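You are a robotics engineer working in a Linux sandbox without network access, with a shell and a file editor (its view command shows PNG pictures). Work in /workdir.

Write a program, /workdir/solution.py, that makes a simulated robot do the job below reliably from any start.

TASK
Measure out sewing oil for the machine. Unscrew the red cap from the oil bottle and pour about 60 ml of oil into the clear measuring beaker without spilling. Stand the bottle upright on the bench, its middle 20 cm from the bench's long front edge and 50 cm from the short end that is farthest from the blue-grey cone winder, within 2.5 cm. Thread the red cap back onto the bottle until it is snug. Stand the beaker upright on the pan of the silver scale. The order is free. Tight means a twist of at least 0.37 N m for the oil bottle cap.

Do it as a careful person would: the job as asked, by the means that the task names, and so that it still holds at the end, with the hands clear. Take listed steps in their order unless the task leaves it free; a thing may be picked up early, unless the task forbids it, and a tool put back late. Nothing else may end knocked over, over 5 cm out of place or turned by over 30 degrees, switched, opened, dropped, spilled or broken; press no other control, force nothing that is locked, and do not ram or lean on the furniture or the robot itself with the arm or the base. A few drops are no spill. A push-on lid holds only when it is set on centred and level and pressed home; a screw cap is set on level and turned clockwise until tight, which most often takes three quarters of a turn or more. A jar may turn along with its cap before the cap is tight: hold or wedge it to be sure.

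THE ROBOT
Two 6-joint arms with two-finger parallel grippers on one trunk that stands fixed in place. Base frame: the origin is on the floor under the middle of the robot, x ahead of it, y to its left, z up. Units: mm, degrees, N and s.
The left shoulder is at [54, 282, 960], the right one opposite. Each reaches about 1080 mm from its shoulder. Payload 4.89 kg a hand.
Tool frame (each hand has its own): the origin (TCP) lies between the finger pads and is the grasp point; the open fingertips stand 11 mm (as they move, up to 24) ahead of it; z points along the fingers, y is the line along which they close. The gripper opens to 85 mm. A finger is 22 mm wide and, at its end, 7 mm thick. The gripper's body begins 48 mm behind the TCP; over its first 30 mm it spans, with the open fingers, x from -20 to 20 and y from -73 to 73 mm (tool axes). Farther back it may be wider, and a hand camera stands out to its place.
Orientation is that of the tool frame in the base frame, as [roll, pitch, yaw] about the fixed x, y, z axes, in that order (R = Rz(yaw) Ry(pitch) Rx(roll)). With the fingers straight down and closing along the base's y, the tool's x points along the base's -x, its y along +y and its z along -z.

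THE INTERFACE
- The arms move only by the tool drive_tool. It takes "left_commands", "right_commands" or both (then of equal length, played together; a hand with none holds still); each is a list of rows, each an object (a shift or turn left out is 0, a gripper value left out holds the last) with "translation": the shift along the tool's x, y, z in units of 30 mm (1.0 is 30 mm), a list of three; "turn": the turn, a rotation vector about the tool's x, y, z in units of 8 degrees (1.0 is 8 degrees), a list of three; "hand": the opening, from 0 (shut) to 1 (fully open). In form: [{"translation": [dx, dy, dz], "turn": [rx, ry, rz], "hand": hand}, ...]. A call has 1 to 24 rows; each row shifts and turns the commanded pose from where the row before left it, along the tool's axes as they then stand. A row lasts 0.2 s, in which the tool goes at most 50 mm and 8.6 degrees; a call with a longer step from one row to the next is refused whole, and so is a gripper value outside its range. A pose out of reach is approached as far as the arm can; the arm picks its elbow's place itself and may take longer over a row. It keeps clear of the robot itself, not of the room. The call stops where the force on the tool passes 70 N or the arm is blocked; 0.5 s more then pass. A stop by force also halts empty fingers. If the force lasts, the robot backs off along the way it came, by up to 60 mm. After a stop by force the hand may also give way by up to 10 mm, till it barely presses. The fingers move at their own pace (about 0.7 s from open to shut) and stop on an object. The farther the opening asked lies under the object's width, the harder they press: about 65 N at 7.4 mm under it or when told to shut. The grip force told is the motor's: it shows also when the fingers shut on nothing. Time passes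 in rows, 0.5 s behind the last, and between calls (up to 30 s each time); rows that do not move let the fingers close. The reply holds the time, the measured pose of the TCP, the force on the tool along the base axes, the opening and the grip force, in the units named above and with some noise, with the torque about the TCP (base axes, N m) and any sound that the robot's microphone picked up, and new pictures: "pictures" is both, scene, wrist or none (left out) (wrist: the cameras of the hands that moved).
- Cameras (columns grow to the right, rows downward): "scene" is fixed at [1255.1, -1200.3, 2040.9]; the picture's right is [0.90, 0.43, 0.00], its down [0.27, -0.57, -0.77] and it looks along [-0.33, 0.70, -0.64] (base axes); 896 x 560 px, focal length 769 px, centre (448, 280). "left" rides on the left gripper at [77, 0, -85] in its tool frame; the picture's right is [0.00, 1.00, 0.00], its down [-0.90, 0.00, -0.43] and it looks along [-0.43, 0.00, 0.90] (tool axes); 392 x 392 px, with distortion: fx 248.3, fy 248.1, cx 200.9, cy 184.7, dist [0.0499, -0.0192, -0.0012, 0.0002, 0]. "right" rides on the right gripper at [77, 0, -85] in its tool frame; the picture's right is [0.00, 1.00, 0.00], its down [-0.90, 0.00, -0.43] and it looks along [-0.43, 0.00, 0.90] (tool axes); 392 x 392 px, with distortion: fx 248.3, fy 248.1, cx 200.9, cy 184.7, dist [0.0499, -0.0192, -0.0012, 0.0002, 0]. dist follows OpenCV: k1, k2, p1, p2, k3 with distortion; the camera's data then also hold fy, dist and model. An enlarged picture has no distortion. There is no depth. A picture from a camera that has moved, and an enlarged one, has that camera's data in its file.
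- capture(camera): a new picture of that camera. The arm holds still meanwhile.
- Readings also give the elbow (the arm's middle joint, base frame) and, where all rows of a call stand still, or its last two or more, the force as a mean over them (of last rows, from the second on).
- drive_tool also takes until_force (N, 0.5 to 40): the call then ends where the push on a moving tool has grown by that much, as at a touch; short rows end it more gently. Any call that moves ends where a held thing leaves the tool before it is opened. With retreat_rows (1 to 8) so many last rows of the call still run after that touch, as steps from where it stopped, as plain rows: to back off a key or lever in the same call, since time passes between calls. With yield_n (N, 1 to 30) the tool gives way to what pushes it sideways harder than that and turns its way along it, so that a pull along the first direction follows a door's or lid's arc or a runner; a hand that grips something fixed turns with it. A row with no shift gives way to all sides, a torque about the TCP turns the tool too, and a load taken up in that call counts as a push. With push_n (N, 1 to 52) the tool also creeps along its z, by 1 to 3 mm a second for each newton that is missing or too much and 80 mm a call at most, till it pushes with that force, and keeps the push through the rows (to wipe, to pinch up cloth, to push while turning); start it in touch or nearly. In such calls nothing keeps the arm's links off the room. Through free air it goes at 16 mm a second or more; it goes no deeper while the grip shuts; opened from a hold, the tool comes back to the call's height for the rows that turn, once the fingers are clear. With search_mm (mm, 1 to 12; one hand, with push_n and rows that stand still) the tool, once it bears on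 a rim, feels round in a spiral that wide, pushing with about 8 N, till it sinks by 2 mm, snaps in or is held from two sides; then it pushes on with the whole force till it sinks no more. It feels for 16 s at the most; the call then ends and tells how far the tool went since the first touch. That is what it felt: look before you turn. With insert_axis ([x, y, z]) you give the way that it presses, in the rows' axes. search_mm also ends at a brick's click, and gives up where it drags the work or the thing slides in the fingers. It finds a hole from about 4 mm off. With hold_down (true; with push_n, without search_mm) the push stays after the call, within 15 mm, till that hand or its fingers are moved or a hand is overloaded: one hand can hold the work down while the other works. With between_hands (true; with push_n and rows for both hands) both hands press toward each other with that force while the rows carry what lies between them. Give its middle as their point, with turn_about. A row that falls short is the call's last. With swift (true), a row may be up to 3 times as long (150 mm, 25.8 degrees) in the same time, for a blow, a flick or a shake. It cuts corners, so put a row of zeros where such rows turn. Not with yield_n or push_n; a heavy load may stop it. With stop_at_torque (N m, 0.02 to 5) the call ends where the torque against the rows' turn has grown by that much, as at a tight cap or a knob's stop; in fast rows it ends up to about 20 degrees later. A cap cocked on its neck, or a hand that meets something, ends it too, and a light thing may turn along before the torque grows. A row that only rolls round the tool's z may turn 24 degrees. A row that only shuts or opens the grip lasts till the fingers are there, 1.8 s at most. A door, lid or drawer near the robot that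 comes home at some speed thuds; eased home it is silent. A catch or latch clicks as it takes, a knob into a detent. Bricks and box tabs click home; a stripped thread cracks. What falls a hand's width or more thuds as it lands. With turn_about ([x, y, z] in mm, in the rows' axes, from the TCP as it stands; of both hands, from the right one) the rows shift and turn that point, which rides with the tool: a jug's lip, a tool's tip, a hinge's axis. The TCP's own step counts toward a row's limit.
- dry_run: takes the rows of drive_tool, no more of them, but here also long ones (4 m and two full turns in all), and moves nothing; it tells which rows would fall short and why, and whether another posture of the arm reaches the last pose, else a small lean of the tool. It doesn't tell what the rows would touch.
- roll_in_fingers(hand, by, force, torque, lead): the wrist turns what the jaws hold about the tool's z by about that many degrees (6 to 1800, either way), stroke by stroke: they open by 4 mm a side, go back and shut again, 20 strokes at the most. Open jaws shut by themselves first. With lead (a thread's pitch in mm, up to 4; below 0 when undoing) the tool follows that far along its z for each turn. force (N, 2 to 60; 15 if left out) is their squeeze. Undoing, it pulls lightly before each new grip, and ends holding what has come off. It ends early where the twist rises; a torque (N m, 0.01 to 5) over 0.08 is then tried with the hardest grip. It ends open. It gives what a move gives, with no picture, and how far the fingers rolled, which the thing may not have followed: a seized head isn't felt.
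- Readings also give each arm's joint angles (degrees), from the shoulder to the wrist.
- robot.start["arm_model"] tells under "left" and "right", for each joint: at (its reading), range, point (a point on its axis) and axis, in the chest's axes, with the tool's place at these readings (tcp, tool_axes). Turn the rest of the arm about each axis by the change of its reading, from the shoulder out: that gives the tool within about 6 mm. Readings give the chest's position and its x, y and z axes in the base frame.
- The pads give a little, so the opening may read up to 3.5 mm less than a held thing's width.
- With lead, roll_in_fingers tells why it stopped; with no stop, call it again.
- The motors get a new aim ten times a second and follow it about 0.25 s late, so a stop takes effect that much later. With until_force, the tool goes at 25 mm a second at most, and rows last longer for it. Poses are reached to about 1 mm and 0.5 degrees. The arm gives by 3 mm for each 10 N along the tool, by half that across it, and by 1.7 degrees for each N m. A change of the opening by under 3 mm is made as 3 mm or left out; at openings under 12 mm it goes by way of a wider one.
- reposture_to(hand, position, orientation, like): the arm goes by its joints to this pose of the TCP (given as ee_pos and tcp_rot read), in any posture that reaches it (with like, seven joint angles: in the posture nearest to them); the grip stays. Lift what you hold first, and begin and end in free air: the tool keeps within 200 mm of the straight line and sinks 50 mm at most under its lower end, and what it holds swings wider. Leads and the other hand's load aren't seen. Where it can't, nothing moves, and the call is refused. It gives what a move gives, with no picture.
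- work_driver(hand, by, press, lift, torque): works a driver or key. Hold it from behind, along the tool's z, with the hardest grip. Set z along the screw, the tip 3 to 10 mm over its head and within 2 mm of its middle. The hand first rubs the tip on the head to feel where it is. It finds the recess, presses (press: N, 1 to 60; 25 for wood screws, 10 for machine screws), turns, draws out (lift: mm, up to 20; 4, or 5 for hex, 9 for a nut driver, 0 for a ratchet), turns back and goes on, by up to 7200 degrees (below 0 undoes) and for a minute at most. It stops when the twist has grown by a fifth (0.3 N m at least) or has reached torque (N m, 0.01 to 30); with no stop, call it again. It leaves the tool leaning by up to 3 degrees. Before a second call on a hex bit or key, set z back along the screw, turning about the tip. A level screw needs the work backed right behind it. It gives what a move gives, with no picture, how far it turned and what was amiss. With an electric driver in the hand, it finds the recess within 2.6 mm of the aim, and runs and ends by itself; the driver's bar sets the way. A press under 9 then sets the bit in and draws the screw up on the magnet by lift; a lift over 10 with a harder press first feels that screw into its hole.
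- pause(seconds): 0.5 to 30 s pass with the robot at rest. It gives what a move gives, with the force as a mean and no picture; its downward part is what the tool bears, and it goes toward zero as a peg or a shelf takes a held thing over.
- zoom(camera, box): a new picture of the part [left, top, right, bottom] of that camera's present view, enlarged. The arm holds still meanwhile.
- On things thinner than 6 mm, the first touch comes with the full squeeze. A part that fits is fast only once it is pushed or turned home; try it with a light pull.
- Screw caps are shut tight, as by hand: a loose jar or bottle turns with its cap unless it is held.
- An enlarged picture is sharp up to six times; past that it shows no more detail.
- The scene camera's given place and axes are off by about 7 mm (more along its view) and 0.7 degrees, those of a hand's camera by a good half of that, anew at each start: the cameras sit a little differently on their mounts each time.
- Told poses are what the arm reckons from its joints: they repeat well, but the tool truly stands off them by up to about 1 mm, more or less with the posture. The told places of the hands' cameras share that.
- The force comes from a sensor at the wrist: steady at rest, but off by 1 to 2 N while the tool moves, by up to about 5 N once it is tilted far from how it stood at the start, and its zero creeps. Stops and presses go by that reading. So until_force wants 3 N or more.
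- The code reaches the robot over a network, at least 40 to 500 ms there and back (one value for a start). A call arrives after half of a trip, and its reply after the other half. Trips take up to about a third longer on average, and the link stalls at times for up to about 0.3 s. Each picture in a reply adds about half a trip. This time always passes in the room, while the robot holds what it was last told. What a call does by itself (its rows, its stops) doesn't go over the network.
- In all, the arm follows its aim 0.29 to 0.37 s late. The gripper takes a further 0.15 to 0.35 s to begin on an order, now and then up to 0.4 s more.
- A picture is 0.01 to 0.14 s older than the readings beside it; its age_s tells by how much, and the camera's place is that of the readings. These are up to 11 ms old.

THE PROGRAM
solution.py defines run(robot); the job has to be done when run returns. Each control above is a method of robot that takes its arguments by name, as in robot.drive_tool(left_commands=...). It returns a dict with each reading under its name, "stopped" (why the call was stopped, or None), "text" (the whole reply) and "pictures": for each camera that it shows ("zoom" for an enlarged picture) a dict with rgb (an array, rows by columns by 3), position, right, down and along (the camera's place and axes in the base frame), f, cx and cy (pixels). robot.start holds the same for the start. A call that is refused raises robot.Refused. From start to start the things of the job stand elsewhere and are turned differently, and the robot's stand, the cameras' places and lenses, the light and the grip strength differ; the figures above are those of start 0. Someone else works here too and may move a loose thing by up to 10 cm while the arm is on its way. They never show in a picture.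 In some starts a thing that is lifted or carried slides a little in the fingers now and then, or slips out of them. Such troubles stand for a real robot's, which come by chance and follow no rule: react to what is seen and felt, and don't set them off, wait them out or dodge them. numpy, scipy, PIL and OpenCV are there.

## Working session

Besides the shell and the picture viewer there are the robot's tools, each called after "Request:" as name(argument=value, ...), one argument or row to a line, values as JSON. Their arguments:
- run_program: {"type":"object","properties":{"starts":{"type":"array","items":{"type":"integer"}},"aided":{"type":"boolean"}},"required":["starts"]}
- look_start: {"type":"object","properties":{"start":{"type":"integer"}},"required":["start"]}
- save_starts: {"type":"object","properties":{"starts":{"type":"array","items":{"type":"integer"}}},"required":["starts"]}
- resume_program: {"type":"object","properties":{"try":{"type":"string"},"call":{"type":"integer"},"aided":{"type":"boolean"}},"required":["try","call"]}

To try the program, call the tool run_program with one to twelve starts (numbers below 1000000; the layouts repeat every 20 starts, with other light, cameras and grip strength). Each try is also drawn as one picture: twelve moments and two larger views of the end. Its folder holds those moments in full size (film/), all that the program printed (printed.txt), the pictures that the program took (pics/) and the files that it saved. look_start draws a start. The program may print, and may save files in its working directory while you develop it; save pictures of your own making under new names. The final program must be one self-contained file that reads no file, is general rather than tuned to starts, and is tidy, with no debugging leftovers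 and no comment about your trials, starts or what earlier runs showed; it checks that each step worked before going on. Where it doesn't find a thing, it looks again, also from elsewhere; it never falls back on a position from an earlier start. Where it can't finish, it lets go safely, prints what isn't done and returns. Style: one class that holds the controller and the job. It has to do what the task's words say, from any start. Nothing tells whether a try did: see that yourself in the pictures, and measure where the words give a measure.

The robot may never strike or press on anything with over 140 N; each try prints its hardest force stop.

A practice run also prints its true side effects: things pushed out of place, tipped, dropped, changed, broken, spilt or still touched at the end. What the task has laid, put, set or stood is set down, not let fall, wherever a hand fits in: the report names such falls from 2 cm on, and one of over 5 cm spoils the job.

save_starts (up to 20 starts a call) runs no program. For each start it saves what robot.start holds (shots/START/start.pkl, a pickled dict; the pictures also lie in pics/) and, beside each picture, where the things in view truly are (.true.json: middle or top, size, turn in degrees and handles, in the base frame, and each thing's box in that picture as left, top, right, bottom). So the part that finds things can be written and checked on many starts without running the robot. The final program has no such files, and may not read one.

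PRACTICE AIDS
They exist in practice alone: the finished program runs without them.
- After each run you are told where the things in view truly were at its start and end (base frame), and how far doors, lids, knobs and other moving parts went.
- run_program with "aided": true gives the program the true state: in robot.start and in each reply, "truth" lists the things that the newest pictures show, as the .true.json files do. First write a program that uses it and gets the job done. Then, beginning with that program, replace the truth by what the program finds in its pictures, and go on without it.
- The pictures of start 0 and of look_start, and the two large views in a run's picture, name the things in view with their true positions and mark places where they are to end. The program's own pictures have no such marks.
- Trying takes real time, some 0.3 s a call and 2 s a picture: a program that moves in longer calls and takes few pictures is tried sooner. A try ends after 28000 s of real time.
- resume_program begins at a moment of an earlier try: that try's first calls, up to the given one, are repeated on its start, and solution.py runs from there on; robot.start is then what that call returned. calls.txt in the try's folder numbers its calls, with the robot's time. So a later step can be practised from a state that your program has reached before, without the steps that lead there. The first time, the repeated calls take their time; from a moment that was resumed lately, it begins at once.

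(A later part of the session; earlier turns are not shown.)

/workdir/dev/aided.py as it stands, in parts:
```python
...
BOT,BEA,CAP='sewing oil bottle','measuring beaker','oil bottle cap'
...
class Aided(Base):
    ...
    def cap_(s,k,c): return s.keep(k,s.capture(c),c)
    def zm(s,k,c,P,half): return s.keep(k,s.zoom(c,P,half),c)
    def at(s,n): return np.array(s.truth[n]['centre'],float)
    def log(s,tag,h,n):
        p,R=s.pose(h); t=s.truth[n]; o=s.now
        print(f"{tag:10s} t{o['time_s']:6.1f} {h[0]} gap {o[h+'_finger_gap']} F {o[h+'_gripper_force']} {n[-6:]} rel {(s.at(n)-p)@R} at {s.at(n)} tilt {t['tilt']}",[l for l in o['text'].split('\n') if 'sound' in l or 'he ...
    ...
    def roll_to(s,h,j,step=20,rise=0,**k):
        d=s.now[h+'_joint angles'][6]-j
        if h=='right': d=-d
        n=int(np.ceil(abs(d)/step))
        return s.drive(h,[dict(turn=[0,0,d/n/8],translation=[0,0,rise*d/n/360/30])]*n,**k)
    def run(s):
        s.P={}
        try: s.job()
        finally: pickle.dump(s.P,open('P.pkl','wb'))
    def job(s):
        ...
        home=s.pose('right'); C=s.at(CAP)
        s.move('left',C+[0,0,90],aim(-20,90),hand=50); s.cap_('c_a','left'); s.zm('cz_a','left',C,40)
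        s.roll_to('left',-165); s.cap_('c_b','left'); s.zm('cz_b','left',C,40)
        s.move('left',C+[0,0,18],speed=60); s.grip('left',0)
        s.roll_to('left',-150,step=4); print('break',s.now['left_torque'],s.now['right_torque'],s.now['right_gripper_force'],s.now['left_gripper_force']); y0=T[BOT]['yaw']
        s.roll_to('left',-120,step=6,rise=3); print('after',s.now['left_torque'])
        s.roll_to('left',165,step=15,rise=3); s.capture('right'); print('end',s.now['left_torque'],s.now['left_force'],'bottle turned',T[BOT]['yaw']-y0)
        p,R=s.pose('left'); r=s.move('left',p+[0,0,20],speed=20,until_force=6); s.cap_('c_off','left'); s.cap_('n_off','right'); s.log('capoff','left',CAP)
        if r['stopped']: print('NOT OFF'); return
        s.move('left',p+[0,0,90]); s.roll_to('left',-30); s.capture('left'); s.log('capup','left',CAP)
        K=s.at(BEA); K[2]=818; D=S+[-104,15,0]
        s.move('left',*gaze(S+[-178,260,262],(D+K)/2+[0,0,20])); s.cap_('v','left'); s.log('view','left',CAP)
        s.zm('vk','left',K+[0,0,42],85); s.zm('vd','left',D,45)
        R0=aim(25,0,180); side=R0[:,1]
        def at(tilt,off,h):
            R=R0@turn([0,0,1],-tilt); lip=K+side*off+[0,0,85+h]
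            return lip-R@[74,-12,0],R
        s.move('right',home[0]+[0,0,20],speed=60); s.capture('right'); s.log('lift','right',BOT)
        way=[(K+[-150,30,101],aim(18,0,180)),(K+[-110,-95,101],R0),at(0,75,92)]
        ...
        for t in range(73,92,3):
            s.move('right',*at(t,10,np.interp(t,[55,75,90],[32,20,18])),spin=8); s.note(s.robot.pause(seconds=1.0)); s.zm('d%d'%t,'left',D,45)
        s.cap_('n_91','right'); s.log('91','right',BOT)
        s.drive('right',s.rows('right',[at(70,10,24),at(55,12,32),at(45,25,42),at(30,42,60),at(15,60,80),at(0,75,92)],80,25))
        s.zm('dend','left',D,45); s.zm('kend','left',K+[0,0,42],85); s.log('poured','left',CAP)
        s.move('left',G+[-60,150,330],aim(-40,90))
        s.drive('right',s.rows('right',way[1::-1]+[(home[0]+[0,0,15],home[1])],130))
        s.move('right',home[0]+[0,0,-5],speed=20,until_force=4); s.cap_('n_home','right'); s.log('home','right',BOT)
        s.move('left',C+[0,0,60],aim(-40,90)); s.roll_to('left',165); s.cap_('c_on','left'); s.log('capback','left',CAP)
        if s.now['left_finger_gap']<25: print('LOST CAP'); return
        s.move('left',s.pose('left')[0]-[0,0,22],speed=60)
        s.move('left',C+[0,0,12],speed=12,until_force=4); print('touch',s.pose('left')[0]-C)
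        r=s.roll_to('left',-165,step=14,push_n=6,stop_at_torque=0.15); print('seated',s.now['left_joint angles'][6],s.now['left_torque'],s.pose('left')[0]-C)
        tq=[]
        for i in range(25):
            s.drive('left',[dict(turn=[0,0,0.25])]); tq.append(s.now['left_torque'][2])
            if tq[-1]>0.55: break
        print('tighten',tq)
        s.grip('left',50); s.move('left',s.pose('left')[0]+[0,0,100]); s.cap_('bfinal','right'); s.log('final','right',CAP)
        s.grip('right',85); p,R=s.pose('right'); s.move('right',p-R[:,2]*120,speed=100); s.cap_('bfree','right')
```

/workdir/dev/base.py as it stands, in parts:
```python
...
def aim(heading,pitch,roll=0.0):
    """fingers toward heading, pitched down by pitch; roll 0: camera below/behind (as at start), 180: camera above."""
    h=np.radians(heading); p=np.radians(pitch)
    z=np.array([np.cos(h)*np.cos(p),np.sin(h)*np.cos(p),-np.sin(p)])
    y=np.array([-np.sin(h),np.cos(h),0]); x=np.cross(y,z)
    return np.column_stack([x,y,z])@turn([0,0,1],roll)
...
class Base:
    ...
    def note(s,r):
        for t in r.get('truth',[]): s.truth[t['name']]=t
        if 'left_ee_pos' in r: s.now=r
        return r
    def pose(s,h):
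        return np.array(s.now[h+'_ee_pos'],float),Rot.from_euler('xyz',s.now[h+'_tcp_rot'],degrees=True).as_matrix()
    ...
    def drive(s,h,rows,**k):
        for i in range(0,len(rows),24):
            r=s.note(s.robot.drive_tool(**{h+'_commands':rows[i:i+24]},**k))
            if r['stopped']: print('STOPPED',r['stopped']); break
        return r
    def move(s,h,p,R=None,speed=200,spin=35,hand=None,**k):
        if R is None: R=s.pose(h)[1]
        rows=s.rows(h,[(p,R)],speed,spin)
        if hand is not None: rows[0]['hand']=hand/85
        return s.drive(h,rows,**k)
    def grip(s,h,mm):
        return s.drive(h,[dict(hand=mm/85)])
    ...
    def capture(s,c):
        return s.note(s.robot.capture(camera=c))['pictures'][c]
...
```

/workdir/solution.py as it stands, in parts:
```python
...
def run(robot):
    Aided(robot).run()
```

Request:
run_program(
  starts=[2,4,6,7],
  aided=true,
)

```text
start 2: the program ran to its end; ended at 219 s after 146 calls; force stops 0; side effects: none; picture: runs/011_start2/film.png
truly, at the start (base frame, mm): sewing oil bottle middle [655.0, 162.0, 879.0], turned -51.0 degrees; measuring beaker middle [637.0, -45.0, 843.0], turned 102.0 degrees; work bench top top [670.0, 500.0, 800.0], turned -90.0 degrees; bench scale pan top [878.0, -140.0, 818.0], turned -90.0 degrees; oil bottle cap middle [655.0, 162.0, 953.0], turned -51.0 degrees; gauge plunger middle [860.0, 550.0, 983.0], slid to 49.8 (shut 0.0, open 50.0); thickness gauge needle middle [826.0, 547.0, 935.0], turned to 298.8 degrees (shut -5.0, open 305.0)
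truly, at the end (base frame, mm): sewing oil bottle middle [646.0, 255.0, 879.0], turned -55.0 degrees; measuring beaker middle [878.0, -141.0, 861.0], turned 88.0 degrees; work bench top top [670.0, 500.0, 800.0], turned -90.0 degrees; bench scale pan top [878.0, -140.0, 818.0], turned -90.0 degrees; oil bottle cap middle [646.0, 255.0, 957.0], turned -66.0 degrees; gauge plunger middle [860.0, 550.0, 983.0], slid to 49.8 (shut 0.0, open 50.0); sponge middle [960.0, 190.0, 816.0]; bench scale tare button middle [774.0, -195.0, 819.0], slid to -0.0 (shut 0.0, open 2.0); bench scale middle [860.0, -140.0, 809.0], turned -90.0 degrees; print button middle [1023.0, 298.0, 897.0], slid to -0.0 (shut 0.0, open 5.0); thread cone middle [1000.0, 80.0, 884.0], turned 30.0 degrees
truly, parts that move: gauge plunger slides from 0 (shut) to 50 (open) mm: 49.8 at the start, 49.8 to 49.8 on the way, 49.8 at the end; thickness gauge needle turns from -5 (shut) to 305 (open) degrees: 298.8 at the start, 298.8 to 298.8 on the way, 298.8 at the end; bench scale tare button slides from 0 (shut) to 2 (open) mm: -0 at the start, -0 to -0 on the way, -0 at the end; print button slides from 0 (shut) to 5 (open) mm: -0 at the start, -0 to -0 on the way, -0 at the end
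 6 (right hand): the force on the tool changed by as much as was asked; the commanded pose now lies on the row's line, as far along as the tool got
placed     t  38.7 r gap 85.3 F 0.0 beaker rel [ 10.1  -1.7 136.5] at [ 878. -141.  861.] tilt 0 []
gripped    t  56.4 r gap 52.0 F 68.0 bottle rel [-5.6  2.4  1. ] at [657. 161. 879.] tilt 0 []
over       t  60.1 r gap 52.0 F 68.3 bottle rel [-5.3  2.2  1.5] at [643. 250. 894.] tilt 0 []
STOPPED stopped in row 5 (right hand): the force on the tool changed by as much as was asked; the commanded pose now lies on the row's line, as far along as the tool got
down       t  62.8 r gap 52.0 F 67.6 bottle rel [-5.5  2.9  1.6] at [643. 249. 879.] tilt 0 []
break [-0.06, 0.01, -0.48] [-0.03, -0.07, 1.0] 68.2 71.5
after [-0.05, 0.03, -0.03]
end [0.05, -0.03, 0.0] [-0.1, -0.2, 2.5] bottle turned -1.0
capoff     t  87.1 l gap 29.1 F 72.0 le cap rel [-0.1 -0.5 17.7] at [643. 250. 976.] tilt 0 []
capup      t  92.7 l gap 29.1 F 71.4 le cap rel [ 0.2 -0.1 17.8] at [ 643.  249. 1047.] tilt 0 []
view       t  95.8 l gap 29.1 F 71.9 le cap rel [-0.2 -0.2 18.6] at [ 755.    5. 1059.] tilt 44 []
lift       t  98.8 r gap 52.0 F 68.1 bottle rel [-5.5  2.6  1.9] at [643. 249. 899.] tilt 0 []
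beside     t 106.9 r gap 52.0 F 67.8 bottle rel [-5.5  2.2  1.1] at [ 917. -221.  915.] tilt 0 []
70         t 112.2 r gap 52.0 F 68.4 bottle rel [-8.1  1.6  1.2] at [ 918. -224.  912.] tilt 70 []
91         t 139.8 r gap 52.0 F 67.9 bottle rel [-7.9  0.4  1.1] at [ 918. -224.  935.] tilt 91 []
poured     t 146.0 l gap 29.1 F 71.4 le cap rel [ 0.2  0.  17.7] at [ 755.    6. 1059.] tilt 44 []
STOPPED stopped in row 6 (right hand): the force on the tool changed by as much as was asked; the commanded pose now lies on the row's line, as far along as the tool got
home       t 160.1 r gap 51.2 F 61.3 bottle rel [-5.8  2.4  0.9] at [642. 249. 879.] tilt 1 []
capback    t 166.4 l gap 29.1 F 71.5 le cap rel [-0.  -0.1 15.2] at [643. 249. 999.] tilt 0 []
STOPPED stopped in row 7 (left hand): the force on the tool changed by as much as was asked; the commanded pose now lies on the row's line, as far along as the tool got
touch [ 0.2 -0.2 28. ]
seated -165.0 [0.0, 0.09, 0.02] [ 0.6 -0.6 27.9]
tighten [0.01, 0.0, 0.01, 0.01, 0.0, 0.0, -0.01, -0.03, -0.03, -0.04, -0.04, -0.03, -0.03, -0.04, -0.03, -0.04, -0.05, -0.04, -0.05, -0.04, -0.05, -0.04, -0.03, -0.03, -0.05]
final      t 213.2 r gap 51.2 F 61.3 le cap rel [71.9  2.6 -6.4] at [637. 243. 958.] tilt 5 []

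start 4: the program ran to its end; ended at 201 s after 146 calls; force stops 0; side effects: none; picture: runs/011_start4/film.png
truly, at the start (base frame, mm): sewing oil bottle middle [778.0, 126.0, 879.0], turned 28.0 degrees; measuring beaker middle [551.0, -236.0, 843.0], turned 137.0 degrees; work bench top top [720.0, 450.0, 800.0], turned -90.0 degrees; bench scale pan top [928.0, -190.0, 818.0], turned -90.0 degrees; oil bottle cap middle [778.0, 126.0, 953.0], turned 28.0 degrees
truly, at the end (base frame, mm): sewing oil bottle middle [695.0, 206.0, 879.0], turned 32.0 degrees; measuring beaker middle [928.0, -190.0, 861.0], turned 131.0 degrees; work bench top top [720.0, 450.0, 800.0], turned -90.0 degrees; bench scale pan top [928.0, -190.0, 818.0], turned -90.0 degrees; oil bottle cap middle [695.0, 206.0, 954.0], turned 19.0 degrees; gauge plunger middle [910.0, 500.0, 983.0], slid to 49.8 (shut 0.0, open 50.0); sponge middle [1010.0, 140.0, 816.0]; print button middle [1073.0, 248.0, 897.0], slid to -0.0 (shut 0.0, open 5.0); thread cone middle [1050.0, 30.0, 884.0], turned 30.0 degrees; bench scale tare button middle [824.0, -245.0, 819.0], slid to -0.0 (shut 0.0, open 2.0); bench scale middle [910.0, -190.0, 809.0], turned -90.0 degrees
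truly, parts that move: gauge plunger slides from 0 (shut) to 50 (open) mm: 49.8 at the start, 49.8 to 49.8 on the way, 49.8 at the end; thickness gauge needle turns from -5 (shut) to 305 (open) degrees: 298.8 at the start, 298.8 to 298.8 on the way, 298.8 at the end; bench scale tare button slides from 0 (shut) to 2 (open) mm: -0 at the start, -0 to -0 on the way, -0 at the end; print button slides from 0 (shut) to 5 (open) mm: -0 at the start, -0 to -0 on the way, -0 at the end; printer lid turns from 0 (shut) to 105 (open) degrees: -0 at the start, -0 to -0 on the way, -0 at the end
opped in row 6 (right hand): the force on the tool changed by as much as was asked; the commanded pose now lies on the row's line, as far along as the tool got
placed     t  34.6 r gap 85.1 F 0.1 beaker rel [ 10.1  -0.1 136.4] at [ 928. -190.  861.] tilt 0 []
gripped    t  50.6 r gap 52.4 F 59.7 bottle rel [-5.3 -0.1  0.6] at [778. 126. 879.] tilt 0 []
over       t  54.9 r gap 52.4 F 61.0 bottle rel [-6.   1.1  0.6] at [692. 200. 892.] tilt 0 []
STOPPED stopped in row 5 (right hand): the force on the tool changed by as much as was asked; the commanded pose now lies on the row's line, as far along as the tool got
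down       t  57.3 r gap 52.4 F 60.4 bottle rel [-6.3 -0.   1.1] at [691. 201. 879.] tilt 0 []
break [-0.01, -0.09, -0.52] [-0.19, 0.14, 0.75] 60.5 63.6
after [0.03, -0.01, -0.02]
end [0.05, -0.02, -0.01] [0.1, 0.2, 2.3] bottle turned -1.0
capoff     t  80.1 l gap 28.8 F 63.3 le cap rel [ 0.  0. 18.] at [690. 200. 976.] tilt 0 []
capup      t  85.1 l gap 28.8 F 64.0 le cap rel [ 0.3 -0.5 15.2] at [ 690.  200. 1049.] tilt 0 []
view       t  88.1 l gap 28.8 F 64.3 le cap rel [ 0.3 -0.7 15.7] at [ 804.  -42. 1060.] tilt 43 []
lift       t  90.6 r gap 52.4 F 60.2 bottle rel [-6.7 -0.2 -0. ] at [690. 200. 899.] tilt 0 []
beside     t  99.0 r gap 52.4 F 60.7 bottle rel [-6.3  0.2  1. ] at [ 965. -270.  915.] tilt 0 []
70         t 105.0 r gap 52.4 F 59.9 bottle rel [-6.6  0.2  0.9] at [ 967. -271.  910.] tilt 70 []
91         t 129.3 r gap 52.4 F 59.4 bottle rel [-6.8  0.3  0.5] at [ 967. -272.  935.] tilt 91 []
poured     t 135.0 l gap 28.8 F 63.4 le cap rel [-0.   0.2 15.7] at [ 805.  -42. 1060.] tilt 43 []
STOPPED stopped in row 6 (right hand): the force on the tool changed by as much as was asked; the commanded pose now lies on the row's line, as far along as the tool got
home       t 148.2 r gap 52.4 F 59.5 bottle rel [-6.4  0.1  0.5] at [690. 201. 879.] tilt 0 []
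capback    t 153.5 l gap 28.8 F 63.4 le cap rel [ 0.2  0.5 13.2] at [ 690.  199. 1001.] tilt 0 []
STOPPED stopped in row 9 (left hand): the force on the tool changed by as much as was asked; the commanded pose now lies on the row's line, as far along as the tool got
touch [ 0.6 -0.4 24.7]
seated -165.0 [0.07, 0.05, 0.02] [ 0.7  0.4 12.9]
tighten [0.03, 0.02, 0.03, 0.02, 0.02, 0.02, 0.02, 0.03, 0.03, 0.03, 0.0, 0.03, 0.03, 0.04, 0.01, 0.0, -0.01, 0.01, -0.02, -0.05, -0.03, -0.04, -0.03, 0.0, 0.0]
final      t 196.0 r gap 52.0 F 57.1 le cap rel [69.   0.2 -5.1] at [686. 197. 955.] tilt 5 []

start 6: the program ran to its end; ended at 167 s after 127 calls; force stops 0; side effects: none; picture: runs/011_start6/film.png
truly, at the start (base frame, mm): sewing oil bottle middle [867.0, 59.0, 879.0], turned -96.0 degrees; measuring beaker middle [653.0, -172.0, 843.0], turned 154.0 degrees; work bench top top [770.0, 450.0, 800.0], turned -90.0 degrees; bench scale pan top [978.0, -190.0, 818.0], turned -90.0 degrees; oil bottle cap middle [867.0, 59.0, 953.0], turned -96.0 degrees
truly, at the end (base frame, mm): sewing oil bottle middle [741.0, 201.0, 879.0], turned -85.0 degrees; measuring beaker middle [978.0, -191.0, 861.0], turned 145.0 degrees; work bench top top [770.0, 450.0, 800.0], turned -90.0 degrees; bench scale pan top [978.0, -190.0, 818.0], turned -90.0 degrees; oil bottle cap middle [741.0, 201.0, 954.0], turned -63.0 degrees; gauge plunger middle [960.0, 500.0, 983.0], slid to 49.8 (shut 0.0, open 50.0); sponge middle [1060.0, 140.0, 816.0]; print button middle [1123.0, 248.0, 897.0], slid to -0.0 (shut 0.0, open 5.0); bench scale tare button middle [874.0, -245.0, 819.0], slid to -0.0 (shut 0.0, open 2.0); thread cone middle [1100.0, 30.0,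 884.0], turned 30.0 degrees; bench scale middle [960.0, -190.0, 809.0], turned -90.0 degrees
truly, parts that move: gauge plunger slides from 0 (shut) to 50 (open) mm: 49.8 at the start, 49.8 to 49.8 on the way, 49.8 at the end; bench scale tare button slides from 0 (shut) to 2 (open) mm: -0 at the start, -0 to -0 on the way, -0 at the end; printer lid turns from 0 (shut) to 105 (open) degrees: -0 at the start, -0 to -0 on the way, -0 at the end; thickness gauge needle turns from -5 (shut) to 305 (open) degrees: 298.8 at the start, 298.8 to 298.8 on the way, 298.8 at the end; print button slides from 0 (shut) to 5 (open) mm: -0 at the start, -0 to -0 on the way, -0 at the end
d in row 6 (right hand): the force on the tool changed by as much as was asked; the commanded pose now lies on the row's line, as far along as the tool got
placed     t  31.6 r gap 85.2 F 0.0 beaker rel [ 10.2  -0.5 136.6] at [ 978. -191.  861.] tilt 0 []
gripped    t  46.9 r gap 52.8 F 56.4 bottle rel [-5.7  0.5  0.5] at [867.  59. 879.] tilt 0 []
over       t  50.8 r gap 52.8 F 56.6 bottle rel [-5.3  0.8  0.5] at [740. 199. 894.] tilt 0 []
STOPPED stopped in row 5 (right hand): the force on the tool changed by as much as was asked; the commanded pose now lies on the row's line, as far along as the tool got
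down       t  53.0 r gap 52.8 F 56.1 bottle rel [-5.5  1.1  0.6] at [741. 200. 879.] tilt 0 []
break [0.03, -0.06, -0.53] [0.67, -0.73, 0.44] 56.7 63.3
after [0.08, -0.04, -0.05]
end [0.02, 0.04, -0.01] [-0.6, 2.0, 4.8] bottle turned -1.0
capoff     t  76.4 l gap 29.6 F 63.6 le cap rel [ 0.8 -0.5 18.9] at [742. 199. 974.] tilt 0 []
capup      t  80.9 l gap 29.6 F 63.3 le cap rel [ 0.8 -0.4 18.7] at [ 740.  200. 1047.] tilt 0 []
view       t  83.6 l gap 29.6 F 63.3 le cap rel [ 1.8  0.  18.5] at [ 855.  -43. 1056.] tilt 43 []
lift       t  85.7 r gap 52.8 F 56.1 bottle rel [-5.2  1.2  0.6] at [742. 200. 899.] tilt 0 []
beside     t  93.0 r gap 52.8 F 56.4 bottle rel [-5.8  0.8  0.2] at [1015. -270.  915.] tilt 0 []
70         t  97.8 r gap 52.8 F 57.0 bottle rel [-4.9  0.2  0.1] at [1016. -271.  911.] tilt 70 []
91         t 120.3 r gap 52.8 F 55.2 bottle rel [-5.2 -1.4  0.3] at [1016. -271.  933.] tilt 91 []
poured     t 125.7 l gap 29.6 F 64.1 le cap rel [ 1.5  0.8 18.6] at [ 856.  -43. 1056.] tilt 43 []
STOPPED stopped in row 6 (right hand): the force on the tool changed by as much as was asked; the commanded pose now lies on the row's line, as far along as the tool got
home       t 138.3 r gap 52.8 F 55.7 bottle rel [-5.6  0.5  0.9] at [741. 201. 879.] tilt 0 []
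capback    t 144.9 l gap 29.6 F 63.8 le cap rel [ 0.9 -0.8 19.2] at [742. 200. 995.] tilt 0 []
STOPPED stopped in row 6 (left hand): the force on the tool changed by as much as was asked; the commanded pose now lies on the row's line, as far along as the tool got
touch [-0.1 -0.2 30.7]
STOPPED stopped in row 24 (left hand): the torque grew by the amount asked; the commanded pose is now the measured one
seated -133.9 [0.01, -0.07, -0.35] [-0.3 -0.9 18.6]
tighten [0.03, 0.36, 0.39, 0.48, 0.53, 0.57]
final      t 162.4 r gap 52.8 F 55.1 le cap rel [69.5  1.4 -0.5] at [741. 200. 954.] tilt 0 []

start 7: the program ran to its end; ended at 163 s after 127 calls; force stops 0; side effects: none; picture: runs/011_start7/film.png
truly, at the start (base frame, mm): sewing oil bottle middle [791.0, 164.0, 879.0], turned -57.0 degrees; measuring beaker middle [516.0, 130.0, 843.0], turned -179.0 degrees; work bench top top [670.0, 500.0, 800.0], turned -90.0 degrees; bench scale pan top [878.0, -140.0, 818.0], turned -90.0 degrees; oil bottle cap middle [791.0, 164.0, 953.0], turned -57.0 degrees; gauge plunger middle [860.0, 550.0, 983.0], slid to 49.8 (shut 0.0, open 50.0)
truly, at the end (base frame, mm): sewing oil bottle middle [641.0, 251.0, 879.0], turned -47.0 degrees; measuring beaker middle [877.0, -141.0, 861.0], turned 149.0 degrees; work bench top top [670.0, 500.0, 800.0], turned -90.0 degrees; bench scale pan top [878.0, -140.0, 818.0], turned -90.0 degrees; oil bottle cap middle [641.0, 251.0, 954.0], turned 21.0 degrees; gauge plunger middle [860.0, 550.0, 983.0], slid to 49.8 (shut 0.0, open 50.0); sponge middle [960.0, 190.0, 816.0]; bench scale tare button middle [774.0, -195.0, 819.0], slid to -0.0 (shut 0.0, open 2.0); print button middle [1023.0, 298.0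, 897.0], slid to -0.0 (shut 0.0, open 5.0); bench scale middle [860.0, -140.0, 809.0], turned -90.0 degrees; thread cone middle [1000.0, 80.0, 884.0], turned 30.0 degrees
truly, parts that move: gauge plunger slides from 0 (shut) to 50 (open) mm: 49.8 at the start, 49.8 to 49.8 on the way, 49.8 at the end; bench scale tare button slides from 0 (shut) to 2 (open) mm: -0 at the start, -0 to -0 on the way, -0 at the end; thickness gauge needle turns from -5 (shut) to 305 (open) degrees: 298.8 at the start, 298.8 to 298.8 on the way, 298.8 at the end; print button slides from 0 (shut) to 5 (open) mm: -0 at the start, -0 to -0 on the way, -0 at the end; printer lid turns from 0 (shut) to 105 (open) degrees: -0 at the start, -0 to -0 on the way, -0 at the end
ped in row 6 (right hand): the force on the tool changed by as much as was asked; the commanded pose now lies on the row's line, as far along as the tool got
placed     t  33.5 r gap 85.0 F 0.0 beaker rel [ 10.   -0.2 136.6] at [ 877. -141.  861.] tilt 0 []
gripped    t  47.9 r gap 52.1 F 64.5 bottle rel [-4.5  0.3  0.8] at [791. 164. 879.] tilt 0 []
over       t  51.6 r gap 52.1 F 64.9 bottle rel [-4.3  0.4  0.9] at [641. 251. 895.] tilt 0 []
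STOPPED stopped in row 5 (right hand): the force on the tool changed by as much as was asked; the commanded pose now lies on the row's line, as far along as the tool got
down       t  53.9 r gap 52.1 F 64.7 bottle rel [-4.7 -0.   0.5] at [641. 251. 879.] tilt 0 []
break [0.05, 0.04, -0.48] [-0.04, 0.01, 0.75] 64.9 71.0
after [0.03, 0.0, -0.01]
end [0.04, -0.01, -0.01] [0.3, -0.7, 2.6] bottle turned -1.0
capoff     t  74.3 l gap 29.0 F 70.6 le cap rel [ 0.6  0.5 18.8] at [641. 251. 975.] tilt 0 []
capup      t  78.7 l gap 29.0 F 70.4 le cap rel [ 1.5  0.3 18.9] at [ 640.  252. 1047.] tilt 0 []
view       t  81.5 l gap 29.0 F 70.7 le cap rel [ 1.7 -0.1 18.4] at [ 755.    8. 1056.] tilt 43 []
lift       t  83.4 r gap 52.1 F 65.0 bottle rel [-4.5 -0.3  0.9] at [641. 252. 899.] tilt 0 []
beside     t  90.5 r gap 52.1 F 65.2 bottle rel [-4.6 -0.2  0.9] at [ 916. -219.  915.] tilt 1 []
70         t  95.3 r gap 52.1 F 64.6 bottle rel [-4.9 -0.4  0.2] at [ 915. -221.  911.] tilt 70 []
91         t 117.2 r gap 52.1 F 64.2 bottle rel [-4.1 -0.1  0.8] at [ 915. -220.  934.] tilt 91 []
poured     t 122.5 l gap 29.0 F 71.3 le cap rel [ 1.2 -0.5 18.6] at [ 755.    7. 1056.] tilt 43 []
STOPPED stopped in row 5 (right hand): the force on the tool changed by as much as was asked; the commanded pose now lies on the row's line, as far along as the tool got
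home       t 134.8 r gap 52.1 F 64.5 bottle rel [-4.5  0.2  0.5] at [641. 251. 879.] tilt 0 []
capback    t 140.5 l gap 29.0 F 70.4 le cap rel [ 1.  -0.2 18.9] at [642. 252. 995.] tilt 0 []
STOPPED stopped in row 10 (left hand): the force on the tool changed by as much as was asked; the commanded pose now lies on the row's line, as far along as the tool got
touch [ 0.1  0.1 21.5]
STOPPED stopped in row 20 (left hand): the torque grew by the amount asked; the commanded pose is now the measured one
seated -87.0 [0.03, -0.01, -0.32] [ 0.4 -0.8 18.5]
tighten [0.12, 0.37, 0.41, 0.47, 0.51, 0.57]
final      t 158.9 r gap 52.1 F 64.1 le cap rel [70.5  0.5  0.9] at [641. 251. 954.] tilt 0 []
```

```bash
cd /workdir; ls -d runs/* | tail -4
```

```text
runs/011_start2
runs/011_start4
runs/011_start6
runs/011_start7
```

```bash
cd /workdir && cat > dev/tile.py <<'E'
import sys,pickle,numpy as np,cv2,glob
ims=[]; P=None
for k in sys.argv[1:]:
    if k[0]=='@': run=k[1:]; P=pickle.load(open(glob.glob(f'/workdir/runs/{run}*')[0]+'/P.pkl','rb')); continue
    im=P[k]['rgb'][:,:,::-1].copy()
    if im.shape[1]>im.shape[0]: im=im[:,168:728]
    im=cv2.resize(im,(392,392)); cv2.putText(im,run[-7:]+' '+k,(5,20),0,.6,(0,0,255),2); ims.append(im)
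n=min(4,len(ims))
while len(ims)%n: ims.append(ims[0]*0)
cv2.imwrite('/workdir/dev/v.png',np.vstack([np.hstack(ims[i:i+n]) for i in range(0,len(ims),n)]))
E
python3 dev/tile.py @011_start2 n_off n_home c_off c_on bfinal sv_l sv_r wind; sed -n '106,118p' runs/011_start2/calls.txt | tr '\n' ';'
```

```text
106 156.3 s drive_tool;107 157.9 s drive_tool;108 160.1 s drive_tool;109 160.6 s capture;110 163.2 s drive_tool;111 166.4 s drive_tool;112 166.8 s capture;113 168.4 s drive_tool;114 170.7 s drive_tool;115 177.0 s drive_tool;116 178.3 s drive_tool;117 179.5 s drive_tool;118 180.6 s drive_tool;
```

View /workdir/dev/v.png

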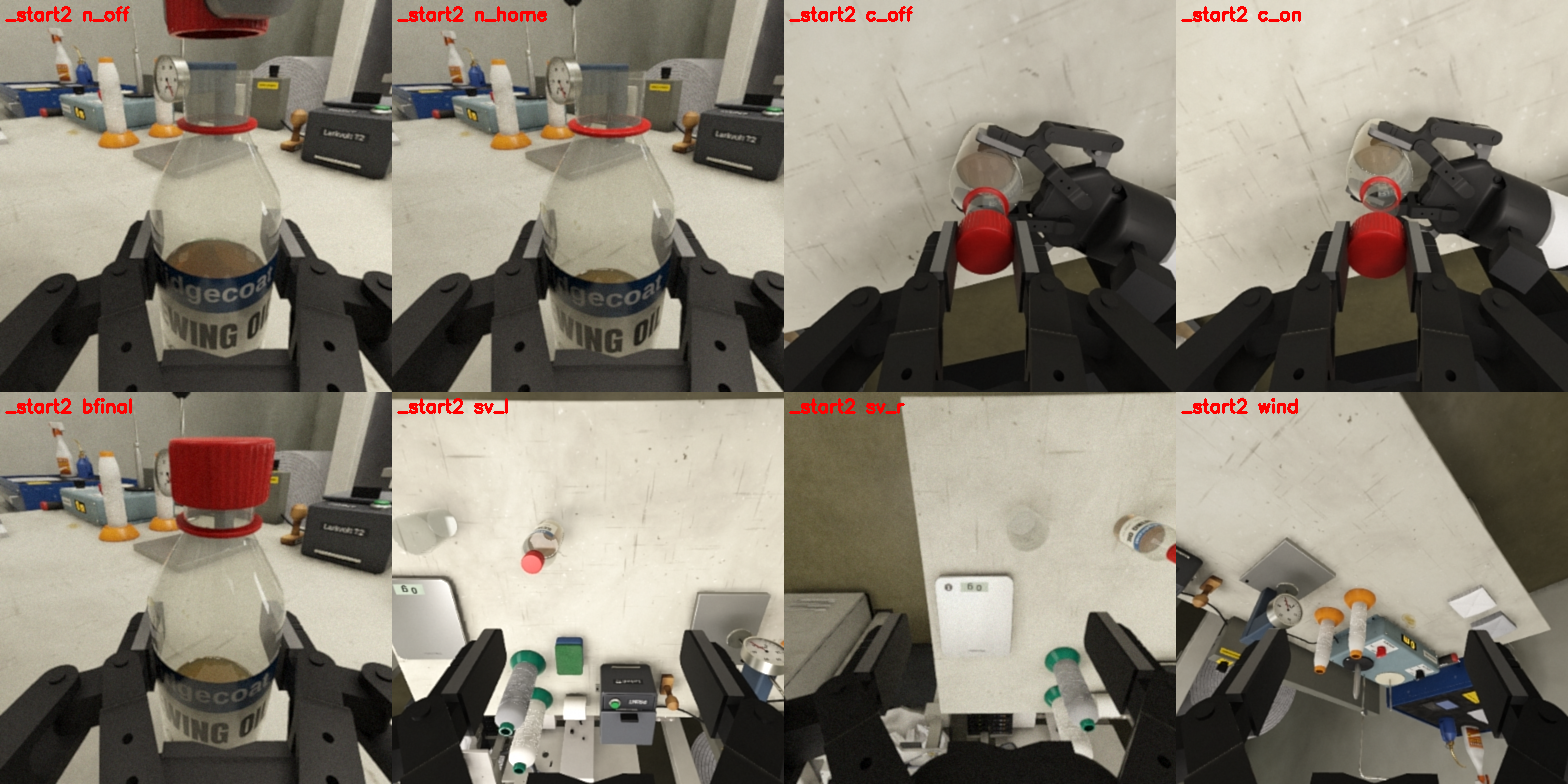

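```bash
cd /workdir && cat > solution.py <<'E'
import sys; sys.path.insert(0,'/workdir/dev')
from aided import *
def run(robot):
    st=pickle.load(open('/workdir/shots/2/start.pkl','rb'))
    s=Aided(robot,st); s.note(robot.start); s.P={}
    p0,R=s.pose('left'); out=[]
    def ex(r): return [l for l in r['text'].split('\n') if not l.startswith(('left_','right_','chest','time_s','left joints','right joints'))]
    s.capture('left'); s.capture('right'); print(s.at(CAP),s.at(BOT),s.truth[BOT]['tilt'],p0)
    for off in [(0,0),(1,0),(-1,0),(0,1),(0,-1),(-2,0),(0,3)]:
        s.move('left',p0+[off[0],off[1],-2],R,speed=30)
        s.move('left',p0+[off[0],off[1],-24],R,speed=10,until_force=3); a=s.pose('left')[0]; t=s.now['time_s']
        r=s.drive('left',[dict(translation=[0,0,0])]*3,push_n=8,search_mm=4)
        print(off,'touch',a,'after',s.pose('left')[0],s.now['left_force'],round(s.now['time_s']-t,1),ex(r))
        s.capture('right'); print('   ',s.at(CAP),s.truth[CAP]['tilt'],s.at(BOT),s.truth[BOT]['tilt'])
        p=s.pose('left')[0]; r=s.move('left',[p[0],p[1],p0[2]],R,speed=20,until_force=6)
E
```

```text
(no output)
```

Request:
resume_program(
  try="011_start2",
  call=113,
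  aided=true,
)

```text
start 2: the program ran to its end; ended at 314 s after 37 calls; force stops 0; side effects: oil bottle is still touched; oil bottle/cap is still touched; picture: runs/012_start2/film.png
truly, at the start (base frame, mm): sewing oil bottle middle [655.0, 162.0, 879.0], turned -51.0 degrees; measuring beaker middle [637.0, -45.0, 843.0], turned 102.0 degrees; work bench top top [670.0, 500.0, 800.0], turned -90.0 degrees; bench scale pan top [878.0, -140.0, 818.0], turned -90.0 degrees; oil bottle cap middle [655.0, 162.0, 953.0], turned -51.0 degrees; gauge plunger middle [860.0, 550.0, 983.0], slid to 49.8 (shut 0.0, open 50.0); thickness gauge needle middle [826.0, 547.0, 935.0], turned to 298.8 degrees (shut -5.0, open 305.0)
truly, at the end (base frame, mm): sewing oil bottle middle [644.0, 253.0, 892.0], turned -56.0 degrees; measuring beaker middle [878.0, -141.0, 861.0], turned 88.0 degrees; work bench top top [670.0, 500.0, 800.0], turned -90.0 degrees; oil bottle cap middle [644.0, 254.0, 978.0], turned -71.0 degrees; sponge middle [960.0, 190.0, 816.0]; thickness gauge needle middle [826.0, 547.0, 935.0], turned to 298.8 degrees (shut -5.0, open 305.0); gauge plunger middle [860.0, 550.0, 983.0], slid to 49.8 (shut 0.0, open 50.0); print button middle [1023.0, 298.0, 897.0], slid to -0.0 (shut 0.0, open 5.0); thread cone middle [1000.0, 80.0, 884.0], turned 30.0 degrees
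truly, parts that move: gauge plunger slides from 0 (shut) to 50 (open) mm: 49.8 at the start, 49.8 to 49.8 on the way, 49.8 at the end; thickness gauge needle turns from -5 (shut) to 305 (open) degrees: 298.8 at the start, 298.8 to 298.8 on the way, 298.8 at the end; bench scale tare button slides from 0 (shut) to 2 (open) mm: -0 at the start, -0 to -0 on the way, -0 at the end; print button slides from 0 (shut) to 5 (open) mm: -0 at the start, -0 to -0 on the way, -0 at the end
]
    [641. 249. 957.] 0 [641. 249. 879.] 0
STOPPED stopped in row 3 (left hand): the force on the tool changed by as much as was asked; the commanded pose now lies on the row's line, as far along as the tool got
STOPPED stopped in row 10 (left hand): the force on the tool changed by as much as was asked; the commanded pose now lies on the row's line, as far along as the tool got
(-1, 0) touch [641.5 248.6 974.4] after [643.8 249.6 972.9] [-5.2, -2.8, 8.1] 17.6 ['the left tool went since the first touch: [2.1, 1.0, 0.3]']
    [644. 250. 957.] 1 [643. 249. 880.] 1
STOPPED stopped in row 5 (left hand): the force on the tool changed by as much as was asked; the commanded pose now lies on the row's line, as far along as the tool got
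STOPPED stopped in row 7 (left hand): the force on the tool changed by as much as was asked; the commanded pose now lies on the row's line, as far along as the tool got
(0, 1) touch [642.8 249.7 979.4] after [643.3 249.2 978.3] [-0.8, 1.5, 6.3] 17.8 ['the left tool went since the first touch: [0.3, -0.2, 1.4]']
    [643. 249. 963.] 0 [643. 250. 885.] 0
STOPPED stopped in row 4 (left hand): the force on the tool changed by as much as was asked; the commanded pose now lies on the row's line, as far along as the tool got
STOPPED stopped in row 6 (left hand): the force on the tool changed by as much as was asked; the commanded pose now lies on the row's line, as far along as the tool got
(0, -1) touch [642.8 248.1 983.3] after [643.2 247.7 981.3] [-0.6, 1.1, 7.8] 17.8 ['the left tool went since the first touch: [0.1, -0.3, 1.2]']
    [643. 248. 966.] 0 [643. 249. 888.] 1
STOPPED stopped in row 7 (left hand): the force on the tool changed by as much as was asked; the commanded pose now lies on the row's line, as far along as the tool got
(-2, 0) touch [641.2 248.6 982.6] after [643.  253.6 981.6] [-3.8, -9.3, 7.8] 17.8 ['the left tool went since the first touch: [2.3, 5.2, 1.4]']
    [643. 253. 966.] 1 [643. 253. 889.] 1
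STOPPED stopped in row 3 (left hand): the force on the tool changed by as much as was asked; the commanded pose now lies on the row's line, as far along as the tool got
STOPPED stopped in row 5 (left hand): the force on the tool changed by as much as was asked; the commanded pose now lies on the row's line, as far along as the tool got
(0, 3) touch [643.3 253.1 985.3] after [644.2 253.8 981.7] [-2.3, -1.1, 4.7] 17.8 ['the left tool went since the first touch: [0.8, 0.8, -0.8]']
    [644. 254. 969.] 1 [644. 253. 891.] 0
```

```bash
cd /workdir; grep -v STOPPED $(ls -d runs/* | tail -1)/printed.txt | cut -c1-330 | head -9
```

```text
[643. 249. 977.] [642. 249. 879.] 1 [642.7 248.9 992.3]
(0, 0) touch [643.2 248.8 981.8] after [640.7 247.9 972.3] [0.9, -0.4, 1.4] 6.8 ['the left tool went since the first touch: [-2.7, -1.0, -9.5]', 'stopped in row 3 (left hand): it sank and bears again, or is held from two sides; the commanded pose is now the measured one']
    [641. 248. 957.] 1 [641. 249. 879.] 1
(1, 0) touch [643.9 248.5 982.6] after [641.5 249.3 972.5] [-0.2, -0.4, 1.6] 6.6 ['the left tool went since the first touch: [-2.4, 0.6, -9.2]', 'stopped in row 3 (left hand): it sank and bears again, or is held from two sides; the commanded pose is now the measured one']
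    [641. 249. 957.] 0 [641. 249. 879.] 0
(-1, 0) touch [641.5 248.6 974.4] after [643.8 249.6 972.9] [-5.2, -2.8, 8.1] 17.6 ['the left tool went since the first touch: [2.1, 1.0, 0.3]']
    [644. 250. 957.] 1 [643. 249. 880.] 1
(0, 1) touch [642.8 249.7 979.4] after [643.3 249.2 978.3] [-0.8, 1.5, 6.3] 17.8 ['the left tool went since the first touch: [0.3, -0.2, 1.4]']
    [643. 249. 963.] 0 [643. 250. 885.] 0
```

```bash
cd /workdir && python3 - <<'E'
s=open('dev/aided.py').read()
a=s.index("        s.move('left',s.pose('left')[0]-[0,0,22],speed=60)")
b=s.index("        tq=[]")
s=s[:a]+"""        s.zm('c_onz','left',s.pose('left')[0]-[0,0,45],45)
        s.move('left',s.pose('left')[0]-[0,0,22],speed=60); s.cap_('c_lo','left'); s.zm('r_loz','right',C+[0,0,8],30); s.log('low','left',CAP)
        s.roll_to('left',100); s.zm('r_loz2','right',C+[0,0,8],30)
        s.move('left',C+[0,0,8],speed=10,until_force=3); s.zm('r_touch','right',C+[0,0,8],30); print('touch',s.at(CAP)-C)
        if s.at(CAP)[2]-C[2]>8:
            s.drive('left',[dict(translation=[0,0,0])]*3,push_n=8,search_mm=4); s.zm('r_search','right',C+[0,0,8],30); print('search',s.at(CAP)-C)
        for i in range(3):
            s.grip('left',42); s.capture('right'); s.move('left',s.at(CAP)+[0,0,18],aim(np.degrees(np.arctan2(*-s.pose('left')[1][1::-1,0])),90),speed=40); s.roll_to('left',160); s.grip('left',0)
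            r=s.roll_to('left',-140,step=14,push_n=6,stop_at_torque=0.15); print('seated',s.now['left_joint angles'][6],s.now['left_torque'],s.pose('left')[0]-C)
            if r['stopped']: break
"""+s[b:]
s=s.replace("for i in range(25):","for i in range(12):").replace("s.roll_to('left',165); s.cap_('c_on'","s.roll_to('left',150); s.cap_('c_on'")
s=s.replace("        finally: pickle.dump(s.P,open('P.pkl','wb'))","        finally: pickle.dump(s.P,open('P.pkl','wb'))")
open('dev/aided.py','w').write(s)
t=open('dev/base.py').read()
t=t.replace("if r['stopped']: print('STOPPED',r['stopped']); break","if r['stopped']:\n                if 'asked' not in r['stopped']: print('STOPPED',r['stopped'][:120])\n                break")
open('dev/base.py','w').write(t)
E
cat > solution.py <<'E'
import sys; sys.path.insert(0,'/workdir/dev')
from aided import *
def run(robot):
    sys.stdout=open('log.txt','w',buffering=1)
    Aided(robot).run()
E
```

```text
(no output)
```

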